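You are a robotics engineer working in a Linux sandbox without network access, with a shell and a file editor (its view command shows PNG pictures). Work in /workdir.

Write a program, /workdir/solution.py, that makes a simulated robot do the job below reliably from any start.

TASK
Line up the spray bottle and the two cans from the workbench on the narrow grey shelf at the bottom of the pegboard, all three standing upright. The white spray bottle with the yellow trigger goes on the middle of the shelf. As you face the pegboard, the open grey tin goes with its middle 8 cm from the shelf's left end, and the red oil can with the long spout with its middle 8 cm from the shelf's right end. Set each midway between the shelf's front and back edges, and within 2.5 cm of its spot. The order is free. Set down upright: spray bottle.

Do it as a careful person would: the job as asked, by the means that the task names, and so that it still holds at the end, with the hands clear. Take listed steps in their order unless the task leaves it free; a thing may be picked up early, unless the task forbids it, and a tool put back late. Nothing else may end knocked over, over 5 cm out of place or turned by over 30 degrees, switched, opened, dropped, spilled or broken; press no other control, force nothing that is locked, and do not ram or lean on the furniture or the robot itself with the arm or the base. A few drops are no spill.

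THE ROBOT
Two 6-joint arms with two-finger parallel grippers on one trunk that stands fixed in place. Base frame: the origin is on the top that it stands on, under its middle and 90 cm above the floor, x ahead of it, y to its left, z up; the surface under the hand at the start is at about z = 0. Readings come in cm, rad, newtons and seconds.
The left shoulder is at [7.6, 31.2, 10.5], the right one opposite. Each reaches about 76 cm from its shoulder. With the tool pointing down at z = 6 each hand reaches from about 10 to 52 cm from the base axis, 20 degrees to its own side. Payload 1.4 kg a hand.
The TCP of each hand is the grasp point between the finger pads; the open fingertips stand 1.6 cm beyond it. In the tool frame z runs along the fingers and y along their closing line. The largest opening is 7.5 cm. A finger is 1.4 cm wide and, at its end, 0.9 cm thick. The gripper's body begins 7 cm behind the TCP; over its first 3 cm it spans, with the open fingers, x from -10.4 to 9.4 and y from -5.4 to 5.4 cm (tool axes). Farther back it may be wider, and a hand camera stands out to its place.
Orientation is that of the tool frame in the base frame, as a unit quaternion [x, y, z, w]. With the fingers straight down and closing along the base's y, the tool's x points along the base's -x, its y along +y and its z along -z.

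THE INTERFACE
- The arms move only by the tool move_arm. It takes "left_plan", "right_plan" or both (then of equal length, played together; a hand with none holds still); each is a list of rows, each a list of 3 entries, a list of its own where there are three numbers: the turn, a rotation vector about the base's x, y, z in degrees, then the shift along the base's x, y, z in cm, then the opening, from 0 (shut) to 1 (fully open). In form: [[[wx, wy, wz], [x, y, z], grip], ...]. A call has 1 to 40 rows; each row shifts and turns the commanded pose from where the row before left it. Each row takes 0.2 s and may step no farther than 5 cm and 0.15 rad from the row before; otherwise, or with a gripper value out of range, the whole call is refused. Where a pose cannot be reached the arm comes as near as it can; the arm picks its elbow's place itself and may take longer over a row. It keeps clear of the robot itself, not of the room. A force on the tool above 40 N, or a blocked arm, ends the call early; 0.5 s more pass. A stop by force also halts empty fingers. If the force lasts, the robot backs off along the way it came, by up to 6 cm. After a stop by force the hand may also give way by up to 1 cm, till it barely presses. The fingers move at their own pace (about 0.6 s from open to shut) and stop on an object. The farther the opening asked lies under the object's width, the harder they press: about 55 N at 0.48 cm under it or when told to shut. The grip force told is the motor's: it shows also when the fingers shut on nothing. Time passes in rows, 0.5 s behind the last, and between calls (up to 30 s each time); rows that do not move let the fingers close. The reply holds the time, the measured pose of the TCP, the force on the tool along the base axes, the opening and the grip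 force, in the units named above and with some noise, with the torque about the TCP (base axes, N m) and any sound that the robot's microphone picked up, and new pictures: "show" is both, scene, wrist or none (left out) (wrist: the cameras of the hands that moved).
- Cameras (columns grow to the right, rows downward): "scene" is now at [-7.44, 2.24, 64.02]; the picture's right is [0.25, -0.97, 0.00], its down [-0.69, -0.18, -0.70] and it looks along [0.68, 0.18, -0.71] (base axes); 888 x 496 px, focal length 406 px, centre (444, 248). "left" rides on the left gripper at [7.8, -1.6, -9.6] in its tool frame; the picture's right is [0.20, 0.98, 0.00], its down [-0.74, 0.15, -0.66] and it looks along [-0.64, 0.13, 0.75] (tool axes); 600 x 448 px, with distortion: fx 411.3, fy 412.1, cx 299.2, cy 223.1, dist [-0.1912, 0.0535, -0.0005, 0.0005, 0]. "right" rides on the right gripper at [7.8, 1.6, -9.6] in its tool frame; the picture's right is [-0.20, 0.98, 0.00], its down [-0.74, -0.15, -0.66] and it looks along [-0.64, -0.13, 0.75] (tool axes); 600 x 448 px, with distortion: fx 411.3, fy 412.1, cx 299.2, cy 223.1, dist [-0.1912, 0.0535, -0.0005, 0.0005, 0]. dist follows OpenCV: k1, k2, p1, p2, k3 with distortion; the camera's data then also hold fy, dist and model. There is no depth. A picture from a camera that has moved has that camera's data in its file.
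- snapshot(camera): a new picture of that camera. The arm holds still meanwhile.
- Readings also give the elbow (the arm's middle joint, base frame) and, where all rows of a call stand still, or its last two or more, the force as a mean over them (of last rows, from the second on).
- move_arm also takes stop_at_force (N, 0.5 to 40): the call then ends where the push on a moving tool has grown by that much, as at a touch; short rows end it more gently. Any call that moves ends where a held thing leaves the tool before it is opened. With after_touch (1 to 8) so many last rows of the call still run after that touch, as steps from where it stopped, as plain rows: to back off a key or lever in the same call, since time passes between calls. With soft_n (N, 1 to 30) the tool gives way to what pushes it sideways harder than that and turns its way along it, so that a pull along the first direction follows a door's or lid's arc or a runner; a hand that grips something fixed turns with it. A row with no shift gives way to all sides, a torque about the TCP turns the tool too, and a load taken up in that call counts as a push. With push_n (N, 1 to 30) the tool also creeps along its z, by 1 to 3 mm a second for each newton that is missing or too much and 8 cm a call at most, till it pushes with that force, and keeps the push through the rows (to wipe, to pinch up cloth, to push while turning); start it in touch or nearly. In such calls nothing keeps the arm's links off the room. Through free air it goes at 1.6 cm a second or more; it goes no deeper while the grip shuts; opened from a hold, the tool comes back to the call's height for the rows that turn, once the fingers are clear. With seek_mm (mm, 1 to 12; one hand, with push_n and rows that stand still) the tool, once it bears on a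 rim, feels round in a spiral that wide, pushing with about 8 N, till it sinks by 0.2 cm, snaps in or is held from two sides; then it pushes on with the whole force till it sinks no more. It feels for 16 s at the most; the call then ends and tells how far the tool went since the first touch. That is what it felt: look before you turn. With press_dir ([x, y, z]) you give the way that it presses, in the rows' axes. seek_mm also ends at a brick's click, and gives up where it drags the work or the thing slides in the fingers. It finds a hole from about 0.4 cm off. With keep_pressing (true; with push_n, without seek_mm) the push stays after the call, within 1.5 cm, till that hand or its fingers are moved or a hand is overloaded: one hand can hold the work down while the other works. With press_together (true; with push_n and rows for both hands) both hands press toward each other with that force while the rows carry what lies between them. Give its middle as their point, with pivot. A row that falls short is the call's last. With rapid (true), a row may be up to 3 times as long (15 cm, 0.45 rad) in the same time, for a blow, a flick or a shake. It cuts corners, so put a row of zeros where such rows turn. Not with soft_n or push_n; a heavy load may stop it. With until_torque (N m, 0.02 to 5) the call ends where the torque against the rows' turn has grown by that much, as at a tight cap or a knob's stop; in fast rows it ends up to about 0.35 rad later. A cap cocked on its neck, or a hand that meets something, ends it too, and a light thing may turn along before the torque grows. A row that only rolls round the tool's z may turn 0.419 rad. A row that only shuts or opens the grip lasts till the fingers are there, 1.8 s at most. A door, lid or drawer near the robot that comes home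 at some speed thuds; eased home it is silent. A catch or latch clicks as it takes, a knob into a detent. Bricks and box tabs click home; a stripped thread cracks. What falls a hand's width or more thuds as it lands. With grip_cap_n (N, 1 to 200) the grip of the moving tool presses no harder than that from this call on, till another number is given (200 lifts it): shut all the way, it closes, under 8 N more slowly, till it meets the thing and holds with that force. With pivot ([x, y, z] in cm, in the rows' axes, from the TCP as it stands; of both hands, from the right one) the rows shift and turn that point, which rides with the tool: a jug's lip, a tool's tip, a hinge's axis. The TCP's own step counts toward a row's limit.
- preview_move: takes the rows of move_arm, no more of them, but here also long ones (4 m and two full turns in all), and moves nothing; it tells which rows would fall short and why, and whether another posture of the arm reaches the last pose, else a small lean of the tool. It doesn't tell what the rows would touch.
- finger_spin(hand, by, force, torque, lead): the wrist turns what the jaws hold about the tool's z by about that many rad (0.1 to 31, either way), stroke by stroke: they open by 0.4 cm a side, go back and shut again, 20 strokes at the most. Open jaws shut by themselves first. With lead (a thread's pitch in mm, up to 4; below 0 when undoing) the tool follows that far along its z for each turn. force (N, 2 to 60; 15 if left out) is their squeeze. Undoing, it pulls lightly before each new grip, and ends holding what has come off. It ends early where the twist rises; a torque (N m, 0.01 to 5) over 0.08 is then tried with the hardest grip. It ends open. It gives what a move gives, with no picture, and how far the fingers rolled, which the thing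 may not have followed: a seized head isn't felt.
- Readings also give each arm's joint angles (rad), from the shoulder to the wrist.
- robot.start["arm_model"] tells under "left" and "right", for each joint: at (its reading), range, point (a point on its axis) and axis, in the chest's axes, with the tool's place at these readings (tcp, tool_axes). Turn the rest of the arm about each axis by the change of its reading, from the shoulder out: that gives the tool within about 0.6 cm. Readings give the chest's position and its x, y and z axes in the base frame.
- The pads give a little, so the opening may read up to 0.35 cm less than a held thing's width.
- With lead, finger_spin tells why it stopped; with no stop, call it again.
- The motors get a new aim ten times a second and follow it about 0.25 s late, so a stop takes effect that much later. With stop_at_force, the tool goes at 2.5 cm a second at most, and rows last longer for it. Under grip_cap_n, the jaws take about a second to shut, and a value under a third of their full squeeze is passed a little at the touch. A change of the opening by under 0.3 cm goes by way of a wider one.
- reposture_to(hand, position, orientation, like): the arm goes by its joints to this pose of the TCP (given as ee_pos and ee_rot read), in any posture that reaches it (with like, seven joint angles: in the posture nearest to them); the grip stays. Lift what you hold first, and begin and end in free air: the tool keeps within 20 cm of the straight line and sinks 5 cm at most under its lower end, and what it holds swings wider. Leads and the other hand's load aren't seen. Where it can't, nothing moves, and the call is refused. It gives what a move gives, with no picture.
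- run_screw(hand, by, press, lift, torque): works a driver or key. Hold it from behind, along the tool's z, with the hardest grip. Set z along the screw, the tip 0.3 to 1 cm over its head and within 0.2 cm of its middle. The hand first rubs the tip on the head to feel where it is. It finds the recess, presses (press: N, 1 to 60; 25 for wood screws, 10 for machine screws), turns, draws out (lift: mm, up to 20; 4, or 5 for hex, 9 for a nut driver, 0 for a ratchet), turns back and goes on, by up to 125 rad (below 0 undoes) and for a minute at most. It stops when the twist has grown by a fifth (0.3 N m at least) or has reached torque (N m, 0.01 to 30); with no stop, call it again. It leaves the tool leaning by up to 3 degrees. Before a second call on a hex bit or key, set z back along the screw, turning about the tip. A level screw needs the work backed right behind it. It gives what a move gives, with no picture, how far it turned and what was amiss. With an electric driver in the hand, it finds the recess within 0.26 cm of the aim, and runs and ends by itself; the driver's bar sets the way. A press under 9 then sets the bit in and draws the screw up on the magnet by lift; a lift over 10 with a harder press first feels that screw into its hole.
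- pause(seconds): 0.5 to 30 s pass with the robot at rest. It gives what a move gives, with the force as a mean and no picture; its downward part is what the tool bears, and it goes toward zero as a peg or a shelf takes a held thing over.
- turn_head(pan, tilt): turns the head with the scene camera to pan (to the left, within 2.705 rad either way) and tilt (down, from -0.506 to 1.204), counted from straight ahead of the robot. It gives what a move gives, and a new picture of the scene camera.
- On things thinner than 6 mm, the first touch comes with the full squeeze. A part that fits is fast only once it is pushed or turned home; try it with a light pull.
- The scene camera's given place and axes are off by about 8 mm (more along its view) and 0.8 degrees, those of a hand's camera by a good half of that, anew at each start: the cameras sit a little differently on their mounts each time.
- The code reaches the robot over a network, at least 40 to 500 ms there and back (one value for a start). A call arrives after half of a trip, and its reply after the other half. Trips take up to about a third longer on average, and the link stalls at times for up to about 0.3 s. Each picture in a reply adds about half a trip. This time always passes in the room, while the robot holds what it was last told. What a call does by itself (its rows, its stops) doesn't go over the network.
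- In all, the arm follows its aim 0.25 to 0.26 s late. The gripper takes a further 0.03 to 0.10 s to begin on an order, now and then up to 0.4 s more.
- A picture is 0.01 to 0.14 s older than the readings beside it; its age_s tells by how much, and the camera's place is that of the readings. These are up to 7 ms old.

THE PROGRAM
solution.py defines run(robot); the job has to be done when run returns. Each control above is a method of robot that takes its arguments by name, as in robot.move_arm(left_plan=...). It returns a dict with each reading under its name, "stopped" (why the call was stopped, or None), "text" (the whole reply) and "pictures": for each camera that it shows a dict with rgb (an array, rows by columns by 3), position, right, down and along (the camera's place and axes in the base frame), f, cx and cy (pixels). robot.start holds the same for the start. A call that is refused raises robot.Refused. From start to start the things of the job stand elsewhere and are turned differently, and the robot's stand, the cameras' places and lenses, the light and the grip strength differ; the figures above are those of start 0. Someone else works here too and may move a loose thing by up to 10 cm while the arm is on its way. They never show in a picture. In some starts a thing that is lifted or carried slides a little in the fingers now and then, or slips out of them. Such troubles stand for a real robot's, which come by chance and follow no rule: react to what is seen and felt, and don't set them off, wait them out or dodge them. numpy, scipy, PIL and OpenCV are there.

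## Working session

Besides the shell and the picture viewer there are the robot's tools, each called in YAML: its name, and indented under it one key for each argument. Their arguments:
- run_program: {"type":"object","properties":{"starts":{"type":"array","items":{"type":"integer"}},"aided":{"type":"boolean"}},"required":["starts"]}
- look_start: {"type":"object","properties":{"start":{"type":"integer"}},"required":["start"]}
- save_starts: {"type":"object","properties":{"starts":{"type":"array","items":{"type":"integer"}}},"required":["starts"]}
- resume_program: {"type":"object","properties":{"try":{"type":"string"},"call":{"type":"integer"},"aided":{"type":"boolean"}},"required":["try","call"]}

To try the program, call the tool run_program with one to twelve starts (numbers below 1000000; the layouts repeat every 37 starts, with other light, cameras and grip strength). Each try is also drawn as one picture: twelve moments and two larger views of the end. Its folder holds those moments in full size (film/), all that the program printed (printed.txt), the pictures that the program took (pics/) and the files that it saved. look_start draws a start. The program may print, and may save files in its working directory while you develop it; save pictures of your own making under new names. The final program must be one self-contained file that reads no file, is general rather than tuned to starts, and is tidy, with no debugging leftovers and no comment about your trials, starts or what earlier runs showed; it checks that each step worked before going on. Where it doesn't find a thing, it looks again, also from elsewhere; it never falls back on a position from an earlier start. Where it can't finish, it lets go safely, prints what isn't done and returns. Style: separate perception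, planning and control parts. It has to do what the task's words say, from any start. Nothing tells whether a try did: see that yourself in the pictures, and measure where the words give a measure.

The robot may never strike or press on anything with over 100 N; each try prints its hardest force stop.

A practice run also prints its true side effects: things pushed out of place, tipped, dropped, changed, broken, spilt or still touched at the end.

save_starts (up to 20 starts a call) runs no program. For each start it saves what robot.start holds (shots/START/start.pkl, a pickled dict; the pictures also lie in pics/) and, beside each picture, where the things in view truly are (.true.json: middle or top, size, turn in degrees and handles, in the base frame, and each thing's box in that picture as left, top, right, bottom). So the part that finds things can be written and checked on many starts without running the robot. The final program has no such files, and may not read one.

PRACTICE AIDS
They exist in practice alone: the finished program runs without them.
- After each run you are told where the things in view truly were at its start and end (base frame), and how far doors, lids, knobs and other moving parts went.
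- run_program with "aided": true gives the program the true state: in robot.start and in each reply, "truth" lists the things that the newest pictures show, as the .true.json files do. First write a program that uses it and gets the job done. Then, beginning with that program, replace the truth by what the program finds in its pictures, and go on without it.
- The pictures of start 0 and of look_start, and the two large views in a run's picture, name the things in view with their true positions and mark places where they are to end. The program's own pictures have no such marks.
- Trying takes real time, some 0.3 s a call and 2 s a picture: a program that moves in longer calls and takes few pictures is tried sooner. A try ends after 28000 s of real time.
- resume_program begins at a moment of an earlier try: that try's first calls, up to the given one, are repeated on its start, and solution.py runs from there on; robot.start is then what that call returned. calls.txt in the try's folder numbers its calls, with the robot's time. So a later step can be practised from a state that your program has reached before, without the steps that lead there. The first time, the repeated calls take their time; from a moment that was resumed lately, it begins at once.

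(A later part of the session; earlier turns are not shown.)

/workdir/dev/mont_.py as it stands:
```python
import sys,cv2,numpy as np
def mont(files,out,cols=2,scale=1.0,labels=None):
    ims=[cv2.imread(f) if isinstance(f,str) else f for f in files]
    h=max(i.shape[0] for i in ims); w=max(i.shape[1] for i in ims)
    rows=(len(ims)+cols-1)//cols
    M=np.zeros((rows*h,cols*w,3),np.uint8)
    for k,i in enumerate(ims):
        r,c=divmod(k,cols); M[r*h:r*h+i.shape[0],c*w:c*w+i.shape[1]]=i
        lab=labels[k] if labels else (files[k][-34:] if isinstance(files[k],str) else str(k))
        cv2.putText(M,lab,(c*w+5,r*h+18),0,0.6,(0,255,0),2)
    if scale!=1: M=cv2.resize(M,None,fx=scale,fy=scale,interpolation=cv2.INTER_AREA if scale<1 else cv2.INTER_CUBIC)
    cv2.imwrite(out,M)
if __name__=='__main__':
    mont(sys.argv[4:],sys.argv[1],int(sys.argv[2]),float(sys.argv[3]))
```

```bash
cd /workdir; cat parts/30_plan.py
```

```text
# =============================================================================
# Planning
# =============================================================================

APPROACH = 6.0          # straight way of the hand to and from a thing
DRAG_HEIGHT = 0.3       # a thing that lies is lifted no more, so that the bench bears its foot
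AMPLE = 4.5             # clearance beyond which more is worth nothing
TIGHT, LEAST_GAP = 0.8, 0.4     # clearances that are a last resort, and that rule a pose out
LEAST_BITE = 1.2        # a thing that could slide less far before it falls is gripped anew
JOINT_SLACK = 0.09
BODY_MARGIN = 1.2       # the robot keeps its hand this much farther from itself than from touching
COST_LIMITS = 130, 170, 450     # what a way may cost, by the most moves that were thought of
LOOKOUTS = [(26, 45, 33, 8, 42), (22, 0, 45, 42, 0)]
METRIC = np.array([1, 1, 1, 18, 18, 18.0])          # cm of way that each tool coordinate is worth
JOINT_METRIC = np.array([35, 40, 35, 25, 22, 18.0])  # the same for each joint
ROUTE_STEP = 1.2

# A hold is a way to grip a thing: tool poses in the thing's frame with their costs, the width that
# is gripped, the hand's opening on the bench and on the shelf, and the added cost of a high lift.
Hold = namedtuple("Hold", "thing grasps costs width wide narrow risk")
Transfer = namedtuple("Transfer", "cost thing hold grasp target")


def under_pads(points):
    """Which points, given in the tool frame, lie between the fingers' inner faces."""
    x, z = points[..., 0], points[..., 2]
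    return (z < 1.6) & (z > -6.2) & (x < 0.9) & (x > 0.8 * (z - 1.6) - 0.2)


def room_around(thing, tools, spheres):
    """Least gap between a thing and a set of the hand's spheres, at tool poses in the thing's frame."""
    return (thing.gap(apply(tools, spheres[:, :3])) - spheres[:, 3]).min(-1)


def secure(thing, grip):
    """Whether a thing would still lie between the pads if it slid down a little."""
    points = apply(inverse(shift(LEAST_BITE * UP) @ grip), thing.points)
    return (under_pads(points) & (np.abs(points[:, 1]) < 1.7)).any()


def sound_hold(thing, wide, narrow, widest, candidates, risk=0.0):
    """Of rows of cost and tool coordinates, those that fit round the thing and close on it evenly.

    Each is also tried with the hand rolled over, which serves for a thing that lies.
    """
    candidates = np.array(candidates)
    poses = np.concatenate([tool_pose(candidates[:, 1:]) @ turn(2, roll) for roll in (0, np.pi)])
    room = room_around(thing, poses, np.vstack([PALM, HAND_CAMERA]))
    fits = (room > 0.7) & (room_around(thing, poses, finger_spheres(wide)) > 0.35)
    kept = []
    for pose, cost in zip(poses[fits], (np.tile(candidates[:, 0], 2) + 6 * np.maximum(0, 2 - room))[fits]):
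        points = apply(inverse(pose), thing.points)
        across = points[under_pads(points) & (np.abs(points[:, 1]) < wide / 2), 1]
        if len(across) and np.ptp(across) < widest and abs(across.max() + across.min()) < 0.6:
            kept.append((pose, cost, np.ptp(across)))
    grasps, costs, widths = map(np.array, zip(*kept))
    return Hold(thing, grasps, costs, widths.max(), wide, narrow, risk)


def tin_holds():
    """The wall is pinched from above the rim, the deeper the better; a flat pinch reaches under the shelf."""
    def pinches(depths, pitches):
        rows = []
        for course, side, depth, pitch in itertools.product(
                deg(np.arange(0, 360, 15)), (-1, 1), depths, deg(pitches)):
            # The pads cross the rim this far ahead of the TCP and behind it; the wall is held midway.
            ahead = 1.55 * np.cos(pitch) + 0.5 * np.sin(pitch)
            behind = (depth + 0.8 / np.cos(pitch)) / np.tan(pitch)
            place = apply(turn(2, course), np.array([(behind - ahead) / 2, 4.0 * side, TIN.height - depth]))
            rows.append([20 * max(0, deg(45) - pitch) + 7 * (1.7 - depth), *place[0], course, 0, pitch])
        return rows

    return [sound_hold(TIN, 4.2, 3.2, 1.3, pinches((0.7, 1.2, 1.7), [27, 30, 33, 36, 39, 42, 45, 60])),
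            sound_hold(TIN, 4.2, 3.2, 1.3, pinches((0.0, 0.3), [22, 24]), risk=np.inf)]


def bottle_holds():
    """The neck is held under the collar, which bars a slide, or else the head; the trigger stays free."""
    def neck(cost, height, courses, pitches):
        return [[cost + 0.2 * abs(pitch + 10) + 10 * abs(np.sin(2 * course)), -0.7 * np.cos(course),
                 -0.7 * np.sin(course), height, course, 0, deg(pitch)]
                for course, pitch in itertools.product(deg(courses), pitches)]

    lengthwise = neck(0, 14.2, [-8, 0, 8, 160, 180, 200], (-20, -15, -10, -7, -4, 0, 10))
    crosswise = neck(50, 14.3, [-120, -105, -90, -75, -60, 60, 75, 90, 105, 120, 180], range(-30, 35, 5))
    head = [[cost + 10 * (z - 20.2) + 0.1 * abs(pitch - 15), x, 0, z, course, 0, deg(pitch)]
            for (cost, x), z, course, pitch in itertools.product(
                ((20, -0.8), (24, 0.4)), (20.2, 21.0), (0, np.pi), (-10, 0, 10, 20, 30, 45, 52, 60))]
    return [sound_hold(BOTTLE, FULL_OPENING, 6.0, 3.0, lengthwise),
            sound_hold(BOTTLE, FULL_OPENING, 6.0, 3.0, head, risk=150),
            sound_hold(BOTTLE, 4.4, 4.4, 3.4, crosswise, risk=np.inf)]


def oil_can_holds():
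    """The straight part of the spout is pinched."""
    return [sound_hold(OIL_CAN, 6.5, 3.2, 0.9, [
        [2 * (z - 9.5) + 0.1 * abs(pitch - 20), 0, 0, z, course, 0, deg(pitch)]
        for course, z, pitch in itertools.product(
            deg(np.arange(0, 360, 15)), (9.5, 10.5, 11.5), (5, 10, 15, 20, 30, 45))])]


HOLDS = {TIN: tin_holds(), BOTTLE: bottle_holds(), OIL_CAN: oil_can_holds()}


def segment_distance(points, a, b):
    along, offset = (b - a)[..., None, :], points - a[..., None, :]
    share = np.clip(np.einsum("...k,...k", offset, along) / (along ** 2).sum(-1), 0, 1)
    offset = offset - share[..., None] * along
    return np.sqrt(np.einsum("...k,...k", offset, offset))


class Space:
    """The room that the arm has, with one thing left out as the one it handles.

    The hand keeps above the floor, which is the bench unless it is raised.
    """

    def __init__(self, world, opening, handled=None, floor=0.0):
        self.arm, self.opening, self.handled, self.floor = world.arm, opening, handled, floor
        self.to_board = inverse(world.board)
        self.things = [(thing, inverse(pose)) for thing, pose in world.poses.items()
                       if thing is not handled]
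        idle = apply(self.to_board, world.idle_spheres[:, :3])
        radii = world.idle_spheres[:, 3:]
        self.obstacles = np.vstack([FITTINGS, np.c_[(idle - radii).min(0), (idle + radii).max(0)].ravel()])
        self.solids = np.vstack([SUPPORTS, self.obstacles])

    def surroundings(self, centres, radii, boxes):
        gaps = box_distance(apply(self.to_board, centres), boxes, np.max(radii) + AMPLE + 1)
        gaps = np.minimum(gaps, segment_distance(centres, *HEAD_POST) - POST_RADIUS)
        for thing, frame in self.things:
            gaps = np.minimum(gaps, thing.gap(apply(frame, centres)))
        return (gaps - radii).min(-1)

    def own_body(self, centres, radii, upper_arm):
        foot = segment_distance(centres, self.arm.foot, self.arm.foot + self.arm.links[0, 2] * UP)
        upper = segment_distance(centres, upper_arm[:, 0], upper_arm[:, -2:].mean(1))
        return (np.minimum(foot - FOOT_RADIUS, upper - UPPER_ARM[:, 3].max()) - radii).min(-1)

    def clearance(self, tools, loads=None, resting=False):
        """Least gap at each tool pose, with the handled thing at the poses in loads."""
        joints, slack = self.arm.joints_for(tools)
        gaps = np.full(len(tools), -10.0)
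        able = slack > -0.02
        if not able.any():
            return gaps
        centres, radii = self.arm.spheres(joints[able], self.opening)
        upper_arm, hand = centres[:, :len(UPPER_ARM)], len(UPPER_ARM) + len(FOREARM) + len(WRIST)
        lowest = centres[..., 2] - radii
        least = [self.surroundings(centres, radii, self.solids),
                 self.own_body(centres[:, hand:], radii[hand:] + BODY_MARGIN, upper_arm),
                 segment_distance(apply(tools[able], GUARDED), self.arm.foot,
                                  self.arm.foot + GUARD_HEIGHT * UP).min(-1) - GUARD_RADIUS,
                 1.5 * lowest.min(-1), 1.5 * (lowest[:, hand:].min(-1) - self.floor), 0.5 + 30 * slack[able]]
        if loads is not None:
            points = apply(loads[able], self.handled.outline)
            least += [self.surroundings(points, 0.1, self.obstacles if resting else self.solids),
                      self.own_body(points, 0.1, upper_arm)]
            least += [] if resting else [points[..., 2].min(-1)]
        gaps[able] = np.min(least, axis=0)
        return gaps

    def exposure(self, loads):
        """How far the handled thing is carried near the bench's end, beyond it, or over other things."""
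        middles = apply(loads, self.handled.middle)[:, 0]
        total = np.clip(apply(self.to_board, middles)[:, 1] - (BENCH_LEFT_END - 8), 0, 8)
        for _, frame in self.things:
            if not on_shelf(inverse(frame)):
                total += np.clip(10 - np.linalg.norm(apply(frame, middles)[:, :2], axis=1), 0, 5)
        return total


def opening_at(hold, rest):
    """How far the hand is open beside a thing; there is less room on the shelf."""
    return hold.narrow if on_shelf(rest) else hold.wide


def raised(world, rests):
    """Where a thing is carried just above its resting pose: over the lip, or low under the shelf."""
    cramped = (inverse(world.board) @ rests)[..., 0, 3] > -SHELF_DEPTH - 5
    lift = np.where(on_shelf(rests), LIP_TOP - SHELF_TOP + 2.2, np.where(cramped, 0.9, 2.5))
    return shift(np.where(standing(rests), lift, DRAG_HEIGHT)[..., None] * UP) @ rests


def hovering(world, rest):
    """Where a thing is aimed for the last time before it is lowered."""
    lift = LIP_TOP - SHELF_TOP + 0.7 if on_shelf(rest) else 0.9 if standing(rest) else DRAG_HEIGHT
    return shift(lift * UP) @ rest


def standing_off(world, rest):
    """Where the free carrying of a thing begins or ends; at the shelf that is in front of the lip."""
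    return shift(-SHELF_DEPTH * on_shelf(rest) * world.board[:3, 0]) @ raised(world, rest)


def crowding(gap):
    return (AMPLE / np.clip(gap, 0.1, AMPLE)) ** 2


def best_entries(space, rests, tools):
    """The poses from which the open hand best comes straight to the tool poses, and their costs."""
    entries = np.stack([tools @ shift(-APPROACH * UP), shift(0.8 * APPROACH * UP) @ tools])
    hand, costs = space.arm.hand_spheres(space.opening), []
    for entry, surcharge in zip(entries, (0, 6)):
        gap = space.clearance(entry)
        left = gap > LEAST_GAP
        way = inverse(rests[left]) @ np.linspace(tools[left], entry[left], 5)
        cost = np.where(left, 0.5 * crowding(gap) + surcharge, np.inf)
        cost[left] += 300 * np.maximum(0, 0.3 - room_around(space.handled, way, hand).min(0))
        costs.append(cost)
    return entries[np.argmin(costs, axis=0), np.arange(len(tools))], np.min(costs, axis=0)


def access_cost(world, hold, rests, grasps, there=False):
    """Cost of taking or leaving a thing at each resting pose with each grasp.

    The thing needs room of its own only if it is not there already.
    """
    thing = hold.thing
    space = Space(world, opening_at(hold, rests[0]), thing)
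    shape = len(rests), len(grasps)
    depths = apply(space.to_board @ rests, thing.outline)[..., 0].max(-1)
    in_board = on_shelf(rests) & (depths > 0.3) & (not there)
    rests, grasps = np.repeat(rests, shape[1], axis=0), np.tile(grasps, (shape[0], 1, 1))
    tools, lifted = rests @ grasps, raised(world, rests)
    joints, slack = world.arm.joints_for(np.stack([tools, lifted @ grasps]))
    slack = slack.min(0)
    rolled_over = np.maximum(0, tools[:, 2, 0]) ** 2 + tools[:, 2, 1] ** 2
    cost = 30 * np.maximum(0, 0.2 - slack) + 5 * (joints[0, :, 4:] ** 2).sum(-1) + 100 * rolled_over
    for tried in world.vain_grasps:
        cost += 20 * ((distance(tools, tried) < 2) & (lean(inverse(tried) @ tools) < deg(12)))
    gap = np.where(np.repeat(~in_board, shape[1]) & (slack > JOINT_SLACK), AMPLE, 0.0)
    left = gap > LEAST_GAP
    gap[left] = space.clearance(tools[left])
    left = gap > LEAST_GAP
    loads = None if there else lifted[left]
    gap[left] = np.minimum(gap[left], space.clearance((lifted @ grasps)[left], loads, resting=True))
    left = gap > LEAST_GAP
    cost[left] += crowding(gap[left]) + 120 * (gap[left] < TIGHT)
    cost[left] += best_entries(space, rests[left], tools[left])[1]
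    return np.where(left, cost, np.inf).reshape(shape)


def shelf_spot(world, thing):
    return world.board @ shift([0.1 - SHELF_DEPTH / 2, thing.spot, SHELF_TOP])


def spot_under(pose):
    """The place on the shelf or the bench under a pose, as a choice of one spot."""
    return surface_under(pose[None])


def bench_spots(world):
    """Places on the open bench, at a handy distance from the arm."""
    x, y = np.meshgrid(np.arange(-28, -13, 3.5), np.arange(-36, BENCH_LEFT_END - 6, 4))
    spots = surface_under(world.board @ shift(np.c_[x.ravel(), y.ravel(), 0 * x.ravel()]))
    out = distance(spots, shift(world.arm.foot))
    return spots[(out > 28) & (out < 46)]


def turned(spots, stance, step):
    """The stance at each of the spots, turned every way."""
    return (spots[:, None] @ turn(2, deg(np.arange(0, 360, step))) @ stance).reshape(-1, 4, 4)


class Targets:
    """Poses in which a thing may be left, each with the cost of the rest of its way."""

    def __init__(self, world, thing, poses, costs):
        best = np.argsort(costs)[:min(np.isfinite(costs).sum(), 300)]
        self.world, self.thing, self.poses, self.costs = world, thing, poses[best], costs[best]
        self.holds = [hold._replace(costs=hold.costs + hold.risk) for hold in HOLDS[thing]
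                      if np.isfinite(hold.risk)] if on_shelf(poses[0]) else HOLDS[thing]

    def leaving(self, hold, grasps):
        """For each grasp, the best target and its cost."""
        count = max(48, 12000 // len(grasps))
        costs = access_cost(self.world, hold, self.poses[:count], grasps) + self.costs[:count, None]
        return self.poses[np.argmin(costs, axis=0)], costs.min(0)

    def best_transfer(self, pose):
        transfers = []
        for hold in self.holds:
            take = access_cost(self.world, hold, pose[None], hold.grasps, there=True)[0] + hold.costs
            usable = np.isfinite(take)
            if usable.any() and len(self.poses):
                targets, costs = self.leaving(hold, hold.grasps[usable])
                transfers += [Transfer(cost, self.thing, hold, grasp, target) for cost, grasp, target
                              in zip(take[usable] + costs, hold.grasps[usable], targets)]
        return min(transfers, key=lambda transfer: transfer.cost, default=None)

    def onward_costs(self, poses):
        """The cost of the way from each of the poses to the best target."""
        totals = [np.full(len(poses), np.inf)]
        for hold in self.holds if len(self.poses) else []:
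            leave = self.leaving(hold, hold.grasps)[1] + hold.costs
            best = np.argsort(leave)[:40]
            totals.append((access_cost(self.world, hold, poses, hold.grasps[best]) + leave[best]).min(1))
        return np.min(totals, axis=0)


def transfers(world, thing):
    """The best next move of a thing on its way to the shelf: straight there, then with ever more stopovers.

    At a stopover it stands on the bench, or still lies there, but turned a handier way.
    """
    pose = world.poses[thing]
    goals = turned(shelf_spot(world, thing)[None], np.eye(4), 7.5)
    targets = Targets(world, thing, goals, np.zeros(len(goals)))
    yield targets.best_transfer(pose) if standing(pose) else None
    below = shift(apply(pose, thing.middle)[0] * [1, 1, 0])
    spots = bench_spots(world)
    spots = spots[np.argsort(distance(spots, below))[:24]]
    lying = thing.lying[np.argmax(thing.lying[:, 2, :3] @ pose[2, :3])]
    for stance in (np.eye(4), np.eye(4) if standing(pose) else lying):
        stops = turned(spots, stance, 30)
        detours = 0.3 * distance(stops, pose) + 3 * Space(world, 0, thing).exposure(stops)
        targets = Targets(world, thing, stops, targets.onward_costs(stops) + detours)
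        yield targets.best_transfer(pose)


def choose_transfer(world, things):
    """The best next move of any of the things; stopovers are thought of only where they are needed."""
    options = []
    for limit, *more in zip(COST_LIMITS, *(transfers(world, thing) for thing in things)):
        options += filter(None, more)
        if any(option.cost < limit for option in options):
            return min(options, key=lambda option: option.cost)
    return None


def plan_rest(world, hold, grip, spots, stance, wanted):
    """How best to set down a thing at one of the spots, in a stance and with the tool near a wanted pose.

    The grip is the tool's pose in the thing's frame.  Where the wrist cannot
    hold the thing level, it comes down with a slight tilt.
    """
    tilts = deg(np.arange(-12, 13, 3))
    ahead = turn(2, -tool_coords(stance @ grip)[3]) @ shift(-stance[:3, 3]) @ stance
    stances = hold.thing.lowered(turn(1, tilts) @ ahead)
    rests = np.concatenate([turned(spots, tilted, 5) for tilted in stances])
    tools = rests @ grip
    swerves = np.abs(wrap(tool_coords(tools)[:, 3] - tool_coords(wanted)[3]))
    costs = (access_cost(world, hold, rests, grip[None])[:, 0] + distance(tools, wanted)
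             + 40 * swerves + 100 * np.abs(tilts).repeat(len(rests) // len(tilts)))
    return rests[np.argmin(costs)] if np.isfinite(costs.min()) else None


def plan_delivery(world, transfer, grip):
    """Where to set down a held thing: at its target if the grip allows that, else on the bench.

    Gives the resting pose and the stance that it comes near to, or None.
    """
    thing, target, pose = transfer.thing, transfer.target, world.poses[transfer.thing]
    wanted, spots = target @ transfer.grasp, bench_spots(world)
    if pose[2, 3] < 4:
        spots = np.concatenate([spots, spot_under(pose)])
    choices = [(spots, stance, pose @ grip if on_shelf(target) else wanted)
               for stance in (np.eye(4), world.settled(thing, pose))]
    risky = on_shelf(target) and pose[2, 3] < SHELF_TOP and not secure(thing, grip)
    choices.insert(len(choices) if risky else 0, (spot_under(target), target, wanted))
    for spots, stance, wanted in choices:
        rest = plan_rest(world, transfer.hold, grip, spots, stance, wanted)
        if rest is not None:
            return rest, stance
    return None, None


def in_place(world, thing):
    if thing not in world.poses:
        return False
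    pose = world.poses[thing]
    return distance(pose, shelf_spot(world, thing)) < 1.7 and lean(pose) < deg(5)


def look_poses(world):
    """Poses beside the things, from which the hand camera sees the board's lower left corner."""
    corner = apply(world.board, on_board(hole_place(HOLE_COLUMNS, 0)))[0]
    coords = []
    for out, swing, z, squint, pitch in LOOKOUTS:
        place = world.arm.foot + [out * np.cos(deg(swing)), out * np.sin(deg(swing)), z]
        x, y, _ = corner - place
        coords.append([*place, np.arctan2(y, x) - deg(squint), 0, deg(pitch)])
    return tool_pose(coords)


def plan_rise(space, start, floor):
    """Tool poses on a way straight up till the hand is above a floor; None if it is barred."""
    across, hand = unit(np.cross(start[:3, 3] - space.arm.foot, UP)), space.arm.hand_spheres(space.opening)
    way = [start]
    while (apply(way[-1], hand[:, :3])[:, 2] - hand[:, 3]).min() < floor + 2:
        # The wrist tips no more than its limit asks for.
        steps = np.array([nudge(way[-1], np.r_[1.5 * UP, tip * across]) for tip in deg(np.arange(15))])
        way.append(steps[np.argmax(np.minimum(space.arm.joints_for(steps)[1], 0.1))])
    gaps = space.clearance(np.array(way))
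    return way if gaps.min() > min(1.0, gaps[0] - 0.5) else None


def line(a, b):
    return np.linspace(a, b, int(np.linalg.norm(b - a) / ROUTE_STEP) + 2)


def cheapest_path(ends, samples, count, weights):
    """The best way between two points through some of the samples.  An edge is checked once it is wanted."""
    weight = weights(samples)
    good = np.flatnonzero(np.isfinite(weight))[:count]
    nodes, weight = np.vstack([ends, samples[good]]), np.r_[weights(ends), weight[good]]
    length = np.linalg.norm(nodes[:, None] - nodes, axis=-1)
    near = length <= np.sort(length, axis=1)[:, min(24, len(nodes) - 1), None]
    near[0, 1] = True
    a, b = np.nonzero(np.triu(near | near.T, 1))
    cost = length[a, b] * np.minimum(weight[a], weight[b]) + 1.0
    edge = {pair: k for k, pair in enumerate(zip(a, b))}
    checked = set()
    for _ in range(150):
        total, previous = dijkstra(csr_matrix((cost, (a, b)), length.shape), False, 1, True)
        if not np.isfinite(total[0]):
            return None
        path = [0]
        while path[-1] != 1:
            path.append(previous[path[-1]])
        fresh = {edge[min(pair), max(pair)] for pair in zip(path, path[1:])} - checked
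        if not fresh:
            return nodes[path]
        lines = [line(nodes[a[k]], nodes[b[k]]) for k in fresh]
        for k, values in zip(fresh, np.split(weights(np.vstack(lines)), np.cumsum(list(map(len, lines))))):
            cost[k] = (length[a[k], b[k]] + 1e-6) * values.mean() + 1.0
        checked |= fresh
    return None


def find_path(ends, freedom, weights):
    """A way of little weight between two points, which strays from the line only in the free coordinates."""
    rng = np.random.default_rng(0)

    def scatter(path, count, spreads):
        share = np.clip(rng.uniform(-0.2, 1.2, count), 0, 1) * (len(path) - 1)
        base = np.stack([np.interp(share, np.arange(len(path)), column) for column in path.T], -1)
        return base + rng.choice(spreads, (count, 1)) * rng.normal(size=base.shape) * freedom

    if weights(np.linspace(*ends, 60)).mean() < 1.3:
        return ends
    for count in (250, 600):
        path = cheapest_path(ends, scatter(ends, 6 * count, (2.0, 5.0, 9.0, 14.0)), count, weights)
        if path is not None:
            nearby = np.vstack([path[1:-1], scatter(path, 150, (0.0, 1.0, 2.5))])
            smoother = cheapest_path(ends, nearby, 80, weights)
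            return path if smoother is None else smoother
    return None


def dragging(thing, tools, load):
    """The tool poses, lowered so that the load stays down on the bench for as long as it leans far."""
    lowest = apply(tools @ load, thing.points[::8])[..., 2].min(-1)
    height = np.maximum(DRAG_HEIGHT, lowest * ramp(lean(tools @ load), deg(45), deg(20)))
    return shift((height - lowest)[:, None] * UP) @ tools


def plan_route(space, start, goal, load=None):
    """Tool poses on a roomy way between two poses; load is the held thing in the tool frame.

    The way is sought in tool coordinates, which keep a load level, and failing that in joint angles.
    """
    arm, ends = space.arm, np.stack([start, goal])
    drags = load is not None and not standing(start @ load)

    def gaps(tools):
        return space.clearance(tools, None if load is None else tools @ load, resting=drags)

    least = min(1.2, gaps(ends).min() - 0.3)

    def weights(tools):
        gap = gaps(tools)
        weight = crowding(np.maximum(gap, 1.0)) * (1 + 2 * np.maximum(0, 1 - gap))
        if load is not None:
            weight = weight + space.exposure(tools @ load)
        return np.where(gap > least, weight, np.inf)

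    def by_way_of(coords, metric, freedom, poses_at):
        def tools(points):
            poses = poses_at(points / metric)
            return dragging(space.handled, poses, load) if drags else poses

        path = find_path(coords * metric, freedom, lambda points: weights(tools(points)))
        if path is None:
            return []
        return list(tools(np.vstack([line(a, b)[1:] for a, b in zip(path, path[1:])])))

    return (by_way_of(tool_coords(ends), METRIC, [1, 1, 1, 1, 0, load is None or drags], tool_pose)
            or by_way_of(arm.joints_for(ends)[0], JOINT_METRIC, 1, lambda q: arm.true_frames(q)[-1]))
```

```bash
cd /workdir; cat parts/40_hand.py; cat parts/22_fit.py
```

```text
# =============================================================================
# Control
# =============================================================================

class Mishap(Exception):
    """A step did not work."""


class Hand:
    """Moves the working arm through true poses and keeps its latest readings."""

    MOST_ROWS = 40
    FRICTION, MOST_LEAD, MOST_LAG = deg(1.5), deg(3.0), 4.5

    def __init__(self, robot, arm):
        self.robot, self.arm = robot, arm
        self.reading = dict(robot.start)
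        self.command = arm.read_pose(self.reading)
        self.opening, self.weight = FULL_OPENING, 0.0
        # The joints come to rest short of their command, which therefore lies this much beyond.
        self.lead = np.zeros(6)
        self.adrift = False         # whether the robot's own command may differ from the reckoned one

    def sensed(self, name):
        return self.reading[f"{self.arm.side}_{name}"]

    @property
    def pose(self):
        return self.arm.true_pose(self.arm.read_pose(self.reading))

    @property
    def out_of_reach(self):
        return "out of reach" in self.reading["text"]

    def bear(self, weight):
        self.weight, self.lead = weight, np.zeros(6)

    def aims(self, poses):
        """The joint angles to ask for, so that the tool with its load truly comes to the poses."""
        joints = self.arm.joints_for(poses)[0]
        return joints - self.arm.sag(joints, self.weight) + self.lead

    def play(self, commands, **options):
        """Send commanded poses as rows."""
        for first in range(0, len(commands), self.MOST_ROWS):
            batch = [self.command, *commands[first:first + self.MOST_ROWS]]
            rows = [[np.degrees(step[3:]).tolist(), step[:3].tolist(), self.opening / FULL_OPENING]
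                    for step in map(difference, batch[1:], batch)]
            try:
                self.reading.update(self.robot.move_arm(**{self.arm.side + "_plan": rows}, **options))
            except self.robot.Refused as refusal:
                raise Mishap(f"a move was refused ({refusal})") from refusal
            # After a call that ends early, the rows go on from where the arm has got to.
            self.adrift |= self.out_of_reach
            early = self.reading["stopped"] or self.out_of_reach
            self.command = self.arm.read_pose(self.reading) if early else batch[-1]
            lag = difference(batch[-1], self.arm.frames(self.aims(self.pose))[-1])
            if self.reading["stopped"] or np.linalg.norm(lag * METRIC) > self.MOST_LAG:
                self.lead = np.zeros(6)
                raise Mishap(f"a move ended early ({self.reading['stopped'] or 'the arm fell short'})")

    def follow(self, route, pace, **options):
        """Go through tool poses, easing in and out, at up to pace cm a row."""
        if self.adrift:
            self.lead = np.zeros(6)
        route = np.array([self.pose, *route])
        steps = np.array(list(map(difference, route[1:], route)))
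        way = np.r_[0, np.cumsum(np.linalg.norm(steps * METRIC, axis=1) + 1e-6)]
        lag = self.arm.solve(self.command)[0] - self.aims(self.pose)
        count = int((way[-1] + 30 * np.linalg.norm(lag)) / pace) + 3
        speed = np.minimum(np.minimum(np.arange(count) + 0.5, count - 0.5 - np.arange(count)), 2.5)
        shares = np.cumsum(speed) / speed.sum()
        stops = np.interp(shares * way[-1], way, np.arange(len(way)))
        begun = np.minimum(stops.astype(int), len(steps) - 1)
        poses = np.array([nudge(route[k], (stop - k) * steps[k]) for k, stop in zip(begun, stops)])
        self.play(self.arm.frames(self.aims(poses) + np.outer(1 - shares, lag))[-1], **options)

    def trim_command(self):
        """Correct the reckoned command: in free air it lies no farther off than friction explains."""
        rest = self.aims(self.pose) - self.lead
        lag = np.clip(self.arm.solve(self.command)[0] - rest, -self.FRICTION, self.FRICTION)
        self.command, self.adrift = self.arm.frames(rest + lag)[-1], self.out_of_reach

    def settle(self, pose, tolerance):
        """Make up for what the joints' friction leaves."""
        for _ in range(3):
            if np.linalg.norm(difference(pose, self.pose) * METRIC * [1, 1, 1, 0.6, 0.6, 0.6]) < tolerance:
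                return
            miss = self.arm.joints_for(pose)[0] - self.arm.joints_for(self.pose)[0]
            self.lead = np.clip(self.lead + 0.8 * miss, -self.MOST_LEAD, self.MOST_LEAD)
            step = difference(self.arm.frames(self.aims(pose))[-1], self.command)
            self.play([nudge(self.command, share * step) for share in (0.4, 0.8, 1.0)])

    def move(self, pose, pace, tolerance):
        self.follow([pose], pace)
        if self.adrift:
            self.trim_command()
        self.settle(pose, tolerance)

    def set_opening(self, opening):
        self.opening = opening
        self.play([self.command] * 2)

    def look(self, cameras):
        self.play([self.command], show=cameras)
        return self.reading


# ---- Outlines ------------------------------------------------------------------

COLOURS = ("red", "yellow", "white", "grey", "hollow", "steel", "dark")
Outline = namedtuple("Outline", "points normals depths colours weights length")
Fit = namedtuple("Fit", "pose quality seen")
NO_FIT = Fit(np.eye(4), 0.0, 0.0)


def ramp(values, zero, one):
    return np.clip((values - zero) / (one - zero), 0, 1)


def board_white(view, camera):
    """The colour of the board beside the holes that show, for a camera posed in the board frame."""
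    columns, rows = np.mgrid[1:HOLE_COLUMNS - 2, 5:HOLE_ROWS - 2]
    dots, seen = probe_holes(view, camera, columns, rows)
    pixels = view.project(on_board(hole_place(columns + 0.5, rows + 0.5)), camera)
    values = sample(view.rgb, pixels)[seen & (dots > 0.7) & view.shows(pixels)]
    values = values[values.max(1) < 254]
    if len(values) < 30:
        return None
    bright = values.mean(1)
    return np.median(values[bright >= np.percentile(bright, 40)], axis=0)


def colour_likeness(rgb, white, leeway):
    """How much each pixel looks like each of the COLOURS, from 0 to 1, with some leeway for the light."""
    red, green, blue = np.moveaxis(np.log((rgb + 8) / (white + 8)), -1, 0)
    light, warm, yellow = (red + green + blue) / 3, red - green, green - blue
    tint = np.abs(warm + yellow - 0.03) - 0.15 * leeway
    neutral, dim = ramp(tint, 0.24, 0.12), ramp(light - leeway, -0.05, -0.35)
    likeness = {"red": ramp(warm - yellow + 0.2 * leeway, 0.1, 0.4),
                "yellow": ramp(yellow - warm + 0.3 * leeway, 0.2, 0.5),
                "white": neutral * ramp(light + leeway, -0.9, -0.4),
                "grey": neutral * dim * ramp(light, -1.9, -1.4),
                "hollow": neutral * dim,
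                "steel": ramp(tint, 0.4, 0.2),
                "dark": ramp(light, -0.5, -0.9)}
    return np.stack([likeness[colour] for colour in COLOURS], -1)


def outline(parts, pose, view, count=120):
    """Points of a shape, in its own frame, that lie on the borders of its colours in a view."""
    eye = apply(inverse(pose), view.pose[:3, 3])[0]
    parts = [part for part in parts if len(part.rings) > 1 or part.rings[0, 0, 2] < eye[2]]
    parts.sort(key=lambda part: -np.linalg.norm(part.rings.mean((0, 1)) - eye))
    corners = [part.rings.reshape(-1, 3) for part in parts]
    ahead = unit(sum(unit(points - eye).mean(0) for points in corners))
    right = unit(np.cross(ahead, [0.01, 0.02, 1]))
    axes = np.c_[right, np.cross(ahead, right), ahead]

    def flatten(points):
        local = (points - eye) @ axes
        return (local[:, :2] / np.maximum(local[:, 2:], 0.2 * np.linalg.norm(local, axis=1, keepdims=True))
                ).astype(np.float32)

    # Paint the parts from back to front, as seen by a camera that faces the shape.
    rims = [points[cv2.convexHull(flatten(points), returnPoints=False)[:, 0]] for points in corners]
    hulls = [flatten(rim) for rim in rims]
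    low, zoom = np.vstack(hulls).min(0), 480 / np.ptp(np.vstack(hulls), axis=0).max()
    canvas = np.full((500, 500), -1, np.int8)
    for part, hull in zip(parts, hulls):
        cv2.fillConvexPoly(canvas, np.rint(((hull - low) * zoom + 10) * 8).astype(np.int32),
                           COLOURS.index(part.colour), shift=3)
    spacing = sum(cv2.arcLength(hull, True) for hull in hulls) / (6 * count)
    rows = []
    for part, rim, hull in zip(parts, rims, hulls):
        sides, colour = np.roll(hull, -1, axis=0) - hull, COLOURS.index(part.colour)
        way = np.r_[0, np.cumsum(np.linalg.norm(sides, axis=1))]
        stops = np.arange(min(spacing, way[-1]) / 2, way[-1], spacing)
        side = np.searchsorted(way, stops) - 1
        along = (np.roll(rim, -1, axis=0) - rim)[side]
        points = rim[side] + ((stops - way[side]) / np.diff(way)[side])[:, None] * along
        spots, outward = (flatten(points) - low) * zoom + 10, unit(sides[side][:, ::-1] * [1, -1])
        inside, outside = (canvas[tuple(np.rint(spots + step * outward).astype(int).clip(0, 499).T[::-1])]
                           for step in (-1.0, 3.0))
        depth = view.focal[0] * min(cv2.minAreaRect(hull)[1]) / 2
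        rows.append(np.c_[points, along, np.tile([depth, colour], (len(points), 1))]
                    [(inside == colour) & (outside != colour)])
    rows = np.vstack(rows)

    # Keep an even sample of those in and around the picture.
    pixels = view.project(apply(pose, rows[:, :3]))
    near = np.flatnonzero((np.abs(pixels - view.centre) < view.centre + 40).all(1))
    kept = near[::max(1, len(near) // count)] if len(near) else np.arange(1)
    weights = np.where(rows[:, 7] < 2, 2.0, 1.0)
    share = weights[near].sum() / weights.sum()
    rows, pixels, weights = rows[kept], pixels[kept], weights[kept]
    along = view.project(apply(pose, rows[:, :3] + 0.01 * rows[:, 3:6])) - pixels
    return Outline(rows[:, :3], unit(along[:, ::-1] * [1, -1]), rows[:, 6], rows[:, 7].astype(int),
                   share * weights / weights.sum(), len(near) * spacing * view.focal[0])


class Gauge:
    """Measures how well outlines lie on the edges of one view."""

    def __init__(self, view, white, leeway=0.0):
        self.view, self.white, self.leeway = view, white.astype(np.float32), leeway
        self.levels = {}

    def without(self, hulls):
        gauge = copy.copy(self)
        gauge.view = self.view.without(hulls, 0.25)
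        return gauge

    def level(self, blur):
        if blur not in self.levels:
            rgb = cv2.GaussianBlur(self.view.rgb, (0, 0), 0.5 * blur)
            self.levels[blur] = rgb, colour_likeness(rgb, self.white, self.leeway)
        return self.levels[blur]

    def edges(self, shape, pixels, blur, gap):
        """Contrast across the outline at the pixels, and how well the colour inside it suits."""
        rgb, likeness = self.level(blur)
        step = np.minimum(gap, np.maximum(shape.depths, 0.6))[:, None] * shape.normals
        inside, outside = sample(rgb, pixels - step), sample(rgb, pixels + gap * shape.normals)
        change = inside - outside
        grey = change.mean(-1, keepdims=True)
        contrast = np.linalg.norm(grey + 2.5 * (change - grey), axis=-1) / self.white.mean()
        deeper = pixels - np.minimum(blur + 1.0, shape.depths)[:, None] * shape.normals
        spots = np.rint(deeper).astype(int).clip(0, np.array(rgb.shape[1::-1]) - 1)
        return contrast, likeness[spots[..., 1], spots[..., 0], shape.colours]

    def support(self, shape, poses, blur):
        """For each pose: the outline's weighted agreement with the picture, and the weight in sight."""
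        pixels = self.view.project(apply(poses, shape.points))
        contrast, suits = self.edges(shape, pixels, blur, blur)
        seen = self.view.shows(pixels) * shape.weights
        return (seen * suits * contrast ** 2 / (contrast ** 2 + 0.012)).sum(-1), seen.sum(-1)

    def matches(self, shape, pose, reach):
        """The best edge within reach of each outline point: its pixel and how far to trust it."""
        offsets = np.arange(-reach, reach + 0.01, 0.5)
        pixels = self.view.project(apply(pose, shape.points))
        contrast, suits = self.edges(shape, pixels + offsets[:, None, None] * shape.normals, 1.2, 0.8)
        strength = contrast * (suits + 0.05)
        peak = np.argmax(strength * np.exp(-0.5 * (offsets[:, None] / reach) ** 2), axis=0)
        near = np.abs(offsets[:, None] - offsets[peak]) <= 1.0
        mass = near * contrast ** 3 + 1e-9
        found = pixels + ((offsets[:, None] * mass).sum(0) / mass.sum(0))[:, None] * shape.normals
        best = strength[peak, np.arange(len(peak))]
        return found, self.view.shows(pixels) * self.view.shows(found) * best ** 2 / (best ** 2 + 0.005)


def merit(support, seen):
    return support - 0.4 * seen


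def worth(fit):
    return merit(fit.quality * fit.seen, fit.seen)


def vary(anchor, steps):
    """Rigid motions by steps that are given in the anchor's frame."""
    motion = shift(steps[..., :3])
    motion[..., :3, :3] = Rotation.from_rotvec(steps[..., 3:]).as_matrix()
    return anchor @ motion @ inverse(anchor)


def judge(parts, pose, gauges):
    """How well a shape at a pose agrees with the views, and how much of it they show."""
    support, seen = np.sum([gauge.support(outline(parts, pose, gauge.view), pose, 1.6)
                            for gauge in gauges], axis=0)
    return Fit(pose, support / max(seen, 1e-6), seen)


def fit_shape(parts, guess, gauges, spread, anchor=None):
    """Fit a shape whose pose is known to within a spread, given in the anchor's frame."""
    anchor, spread = guess if anchor is None else anchor, np.asarray(spread, float)
    rng = np.random.default_rng(0)
    free = np.flatnonzero(spread)
    basis = np.diag(spread)[free]

    def posed(values):
        return vary(anchor, values @ basis) @ guess

    # First close in by trying poses, on pictures that are blurred less and less.
    mean, scatter = np.zeros(len(free)), 1.4 * np.eye(len(free))
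    for count in (1200, 500, 400, 300, 300):
        trials = mean + rng.normal(size=(count, len(free))) @ scatter
        poses, scores = posed(trials), -0.004 * (trials ** 2).sum(1)
        for gauge in gauges:
            shape = outline(parts, posed(mean), gauge.view, 70)
            sway = gauge.view.project(apply(poses[:40], shape.points)).std(0).mean()
            blur = next(blur for blur in (8, 5, 3, 1.6) if blur < max(sway / 3, 2))
            scores += merit(*gauge.support(shape, poses, blur))
        best = trials[np.argsort(-scores)[:12]]
        mean = np.average(best, axis=0, weights=np.arange(12, 0, -1) ** 2)
        scatter = np.linalg.cholesky(np.cov(best.T).reshape(scatter.shape) + 0.06 * scatter.T @ scatter).T

    # Then pull the outline onto the nearest edges.
    for reach in (4.0, 3.0, 2.5, 2.0):
        poses = posed(mean + 0.01 * np.vstack([np.zeros(len(free)), np.eye(len(free))]))
        slopes, misses, trusts = [], [], []
        for gauge in gauges:
            shape = outline(parts, poses[0], gauge.view, 240)
            found, trust = gauge.matches(shape, poses[0], reach)
            off = ((found - gauge.view.project(apply(poses, shape.points))) * shape.normals).sum(-1)
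            slopes.append((off[0] - off[1:]).T / 0.01)
            misses.append(off[0])
            # Errors of the model are shared by many points, so a view's weight is limited.
            trusts.append(trust * min(0.25, 8.0 / (trust.sum() + 1e-6)))
        slopes, misses, trusts = np.vstack(slopes), np.concatenate(misses), np.concatenate(trusts)
        step = np.zeros(len(free))
        for _ in range(5):
            weights = trusts / (1 + ((misses - slopes @ step) / (0.4 * reach)) ** 2)
            step = np.linalg.solve(slopes.T * weights @ slopes + np.eye(len(free)),
                                   slopes.T * weights @ misses - mean)
        mean = mean + step
    return judge(parts, posed(mean), gauges)


def best_turn(parts, pose, gauges):
    """The pose turned about its upright axis so that the most of the parts' outline lies on edges."""
    def evidence(pose):
        shapes = [outline(parts, pose, gauge.view, 60) for gauge in gauges]
        return sum(np.sqrt(shape.length) * merit(*gauge.support(shape, pose, 1.6))
                   for gauge, shape in zip(gauges, shapes))

    return max(pose @ turn(2, deg(np.arange(0, 360, 6))), key=evidence)


def likely_places(parts, stances, places, gauge, count, blur=3):
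    """Of all stances at all places, a few distinct poses that suit a view best."""
    tiles = np.unique(np.floor(places[:, :2] / 15), axis=0, return_inverse=True)[1].ravel()
    poses, scores = [], []
    for tile in range(tiles.max() + 1):
        here = places[tiles == tile]
        for stance in stances:
            shape = outline(parts, shift(here.mean(0)) @ stance, gauge.view, 50)
            trials = shift(here) @ stance
            score = merit(*gauge.support(shape, trials, blur))
            poses.append(trials[np.argsort(-score)[:5]])
            scores.append(-np.sort(-score)[:5])
    poses = np.concatenate(poses)[np.argsort(-np.concatenate(scores))]
    chosen = []
    while len(poses) and len(chosen) < count:
        chosen.append(poses[0])
        other_stance = np.abs(poses[:, 2, :3] - poses[0, 2, :3]).max(1) > 0.5
        poses = poses[other_stance | (distance(poses, poses[0]) > 3)]
    return chosen
```

```bash
cd /workdir/dev; cat spy.py; cat ed.py; cat lg.py; cat sm.py; df -h /workdir /tmp | cat; du -sh ../runs
```

```text
# ---- dev: logging
import pickle, time, sys, traceback
_NAMES={'nut tin':TIN,'degreaser spray bottle':BOTTLE,'oil can':OIL_CAN}
_out=open('log.txt','w'); _log=[]; _S={'truth':{},'n':0,'job':None}
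def _say(*a): print(*a,file=_out,flush=True)
def _co(P):
    c=tool_coords(P); c[3:]=np.degrees(c[3:]); return c.round(1)
def _where():
    f=sys._getframe(2); names=[]
    while f:
        if isinstance(f.f_locals.get('self'),Job): names.append(f.f_code.co_name+':%d'%f.f_lineno)
        f=f.f_back
    return '/'.join(n.split(':')[0] for n in names[::-1][1:])
def _note(r):
    for x in r.get('truth') or []: _S['truth'][x['name']]=dict(x,n=_S['n'])
class _Spy:
    def __init__(s,robot): s.r=robot; s.start=robot.start; s.Refused=robot.Refused; _note(robot.start); s.keep('start',{},robot.start,'')
    def keep(s,name,k,r,tag):
        j=_S['job']; slim={a:b for a,b in r.items() if a not in('pictures','text')}
        slim['pictures']={c:{a:b for a,b in p.items() if a!='rgb'} for c,p in r.get('pictures',{}).items()}
        st={} if j is None else dict(command=j.hand.command,lead=j.hand.lead,weight=j.hand.weight,opening=j.hand.opening,error=j.world.arm.error.copy(),mount=j.world.mount,board=j.world.board,grip=j.grip,thing=j.transfer and j.transfer.thing.name,grasp=j.transfer and j.transfer.grasp,poses={t.name:P for t,P in j.world.poses.items()},cov=j.world.arm_covariance.copy())
        _log.append(dict(n=_S['n'],tag=tag,call=name,rows=len(k.get('left_plan',[])),reply=slim,truth=dict(_S['truth']),**st))
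    def __getattr__(s,n):
        def f(**k):
            r=getattr(s.r,n)(**k); _S['n']+=1; _note(r); tag=_where(); s.keep(n,k,r,tag); j=_S['job']
            snd=[l for l in r['text'].split('\n') if 'sound' in l or 'heard' in l or 'out of reach' in l]
            P=j.world.tool(r)
            _say(_S['n'],'t%.0f'%r['t'],tag,'rows',len(k.get('left_plan',[])),k.get('show',''),_co(P),'w',r['left_grip_width'],'lead',np.degrees(j.hand.lead).round(1),'F',np.round(r['left_contact_force']),r['stopped'] or '',*snd)
            return r
        return f
def _vs(th,P):
    t=_S['truth'].get([n for n,x in _NAMES.items() if x is th][0]); sh=_S['truth'].get('pegboard shelf'); b=_S['job'].world.board
    if t is None: return ''
    c=apply(P,np.array([-.8*(th is BOTTLE),0,th.height/2]))[0]
    off=0 if sh is None else np.r_[b[:2,3]-np.array(sh['top'][:2])-[5,0],0]
    return 'err %s tilt %.1f/%d yaw %.0f true %s%s'%((c-off-t['centre']).round(2),np.degrees(lean(P)),t['tilt'],np.degrees(wrap(heading(P)-deg(t['yaw']))),t['centre'],'' if t['n']==_S['n'] else ' OLD')
def _wrap(cls,name,show):
    old=getattr(cls,name)
    def new(self,*a,**k):
        t0=time.time(); r=old(self,*a,**k); s=show(self,a,r)
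        if s: _say('     ',name,s,'%.1fs'%(time.time()-t0))
        return r
    setattr(cls,name,new)
_fit=lambda w,a,f:'%s q%.2f s%.2f %s'%(a[0].name[:3],f.quality,f.seen,_vs(a[0],f.pose))
_wrap(World,'sight',_fit); _wrap(World,'search',lambda w,a,f:_fit(w,a,f) if a[2] or f.quality>.6 and f.seen>.5 else '')
_wrap(World,'sight_held',lambda w,a,f:_fit(w,a,f)+' ng%d grip %s'%(len(a[2]),(difference(inverse(f.pose)@w.tool(a[3]),_S['job'].transfer.grasp)*[1,1,1,57.3,57.3,57.3]).round(1)))
_wrap(World,'fit_resting',lambda w,a,f:_fit(w,a,f) if a[3]==0.4 and (f.quality<0.7 or f.seen<.5) else '')
_wrap(World,'hand_gauge',lambda w,a,g:'holes %d doubt %s'%(_S['holes'],(w.tool_doubt(a[0])*[1,1,1,57.3,57.3,57.3]).round(1)))
_reg=register
def register(*a):
    r=_reg(*a); _S['holes']=0 if r is None else r[2]; return r
_choose=choose_transfer
def choose_transfer(w,things):
    p=_choose(w,things)
    if p: _say('== transfer',p.thing.name,'cost %.0f'%p.cost,_co(w.poses[p.thing]@p.grasp),'->',_co(p.target@p.grasp))
    return p
_print=print
def print(*a,**k):
    _print(*a,**k)
    if not k: _say('!!',*a)
_init=Job.__init__
def _new_init(self,robot): _init(self,robot); _S['job']=self
Job.__init__=_new_init
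_run=run
def run(robot):
    np.set_printoptions(suppress=True,precision=2,linewidth=200)
    try: _run(_Spy(robot))
    except Exception: _say(traceback.format_exc()); raise
    finally: pickle.dump(_log,open('log.pkl','wb'))
def sub(f,a,b,n=1):
    f='/workdir/parts/'+f if '/' not in f else f
    s=open(f).read(); assert s.count(a)>=1,(f,a); assert n==0 or s.count(a)==1,(f,'many',a); open(f,'w').write(s.replace(a,b))
def between(f,a,b,new):
    f='/workdir/parts/'+f if '/' not in f else f
    s=open(f).read(); i=s.index(a); j=s.index(b,i) if b else len(s); open(f,'w').write(s[:i]+new+s[j:])
from w import *
from mont_ import mont
np.set_printoptions(suppress=True,precision=2,linewidth=200)
D=np.array([1,1,1,57.3,57.3,57.3]); BY={t.name:t for t in THINGS}; TN={x:n for n,x in NAMES.items()}
def load(name):
    L=pickle.load(open(f'/workdir/runs/{name}/log.pkl','rb')); F={c:sorted(glob.glob(f'/workdir/runs/{name}/pics/*_{c}.png')) for c in ('left','right','scene')}
    for e in L:
        for c,p in e['reply']['pictures'].items(): p['file']=F[c].pop(0) if F[c] else None
    return L
def reading(name,e):
    r=dict(e['reply']); r['pictures']={c:dict(p,rgb=cv2.imread(p['file'])[...,::-1]) for c,p in r['pictures'].items()}
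    return r
def world_at(L,e):
    w=World(L[0]['reply']); w.board=e['board']; w.mount=e['mount']; w.arm.error=e['error'].copy(); w.arm_covariance=e['cov'].copy(); w.poses={BY[n]:P for n,P in e['poses'].items()}
    return w
def show(v,gamma=0.7): return np.ascontiguousarray((255*(v.rgb/255)**gamma).astype(np.uint8)[...,::-1])
def dots(im,px,c=(0,255,0),r=1):
    for q in px:
        if np.abs(q).max()<5000: cv2.circle(im,tuple(q.round().astype(int).tolist()),r,c,-1)
def co(P):
    c=tool_coords(P); c[3:]=np.degrees(c[3:]); return c.round(1)
"""compact summary of runs"""
import sys,re,glob
from lg import *
for d in sorted(glob.glob(f'/workdir/runs/{sys.argv[1]}_start*'),key=lambda d:int(d.split('start')[1])):
    name=d.split('/')[-1]; txt=open(d+'/log.txt').read(); L=load(name); T=L[-1]['truth']; out=[]
    if 'pegboard shelf' in T:
        sh=np.array(T['pegboard shelf']['top'])
        for th in THINGS:
            t=T[TN[th]]; out.append('%s %s%s'%(th.name[:3],(np.array(t['centre'])-sh-[0,th.spot,th.height/2]).round(1)+0,' TILT %d'%t['tilt'] if t['tilt']>1 else ''))
    print('#',name,'t%.0f'%L[-1]['reply']['t'],'n',len(L),*out)
    n=0; seq=[]
    for l in txt.split('\n'):
        m=re.match(r'(\d+) t',l)
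        if m: n=int(m[1])
        if l.startswith('=='): 
            v=re.findall(r'\[(.*?)\]',l); a=v[0].split(); b=v[1].split(); seq.append('%d:%s z%.0f p%.0f%s'%(n,l[12:15],float(a[2]),float(a[5]),'' if float(b[2])>26 else ' STG'))
        if l.startswith('!!'): seq.append('[%d %s]'%(n,l[3:].replace('Looking again: the ','')[:42]))
        if m and re.search('sound|heard|out of reach',l): seq.append('<%d %s>'%(n,l[l.index('F ['):][14:60]))
        if 'Traceback' in l: seq.append(txt[-300:])
    print('   ',*seq)
Filesystem      Size  Used Avail Use% Mounted on
/dev/vda        252G  5.9G   76G   8% /
/dev/vda        252G  5.9G   76G   8% /
4.2G	../runs
```

```bash
cd /workdir; ls runs | tail -30; cat runs/036_start176/printed.txt | cut -c1-220 | head -120
```

```text
032_start158
032_start159
032_start160
032_start161
032_start162
032_start163
033_start161
033_start164
033_start165
033_start166
033_start167
033_start168
033_start169
033_start170
033_start171
033_start172
034_start168
035_start168
036_start173
036_start174
036_start175
036_start176
036_start177
036_start178
036_start179
036_start180
036_start181
036_start182
036_start183
036_start184
Looking again: a move ended early (stopped in row 10 (left hand): the held thing left the tool; the commanded pose is now the measured one).
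Looking again: the grey tin is not in the fingers.
Looking again: the grey tin is not where it was thought to be.
Looking again: the hand camera does not show the grey tin.
Looking again: the hand camera does not show the grey tin.
Looking again: the hand camera does not show the grey tin.
Looking again: the hand camera does not show the grey tin.
Looking again: the hand camera does not show the grey tin.
Looking again: the hand camera does not show the grey tin.
Looking again: the hand camera does not show the grey tin.
Looking again: the hand camera does not show the grey tin.
Looking again: the hand camera does not show the grey tin.
Looking again: the hand camera does not show the grey tin.
Looking again: the hand camera does not show the grey tin.
Looking again: the hand camera does not show the grey tin.
Looking again: the hand camera does not show the grey tin.
Looking again: the hand camera does not show the grey tin.
Not done: the grey tin does not stand on its spot.
```

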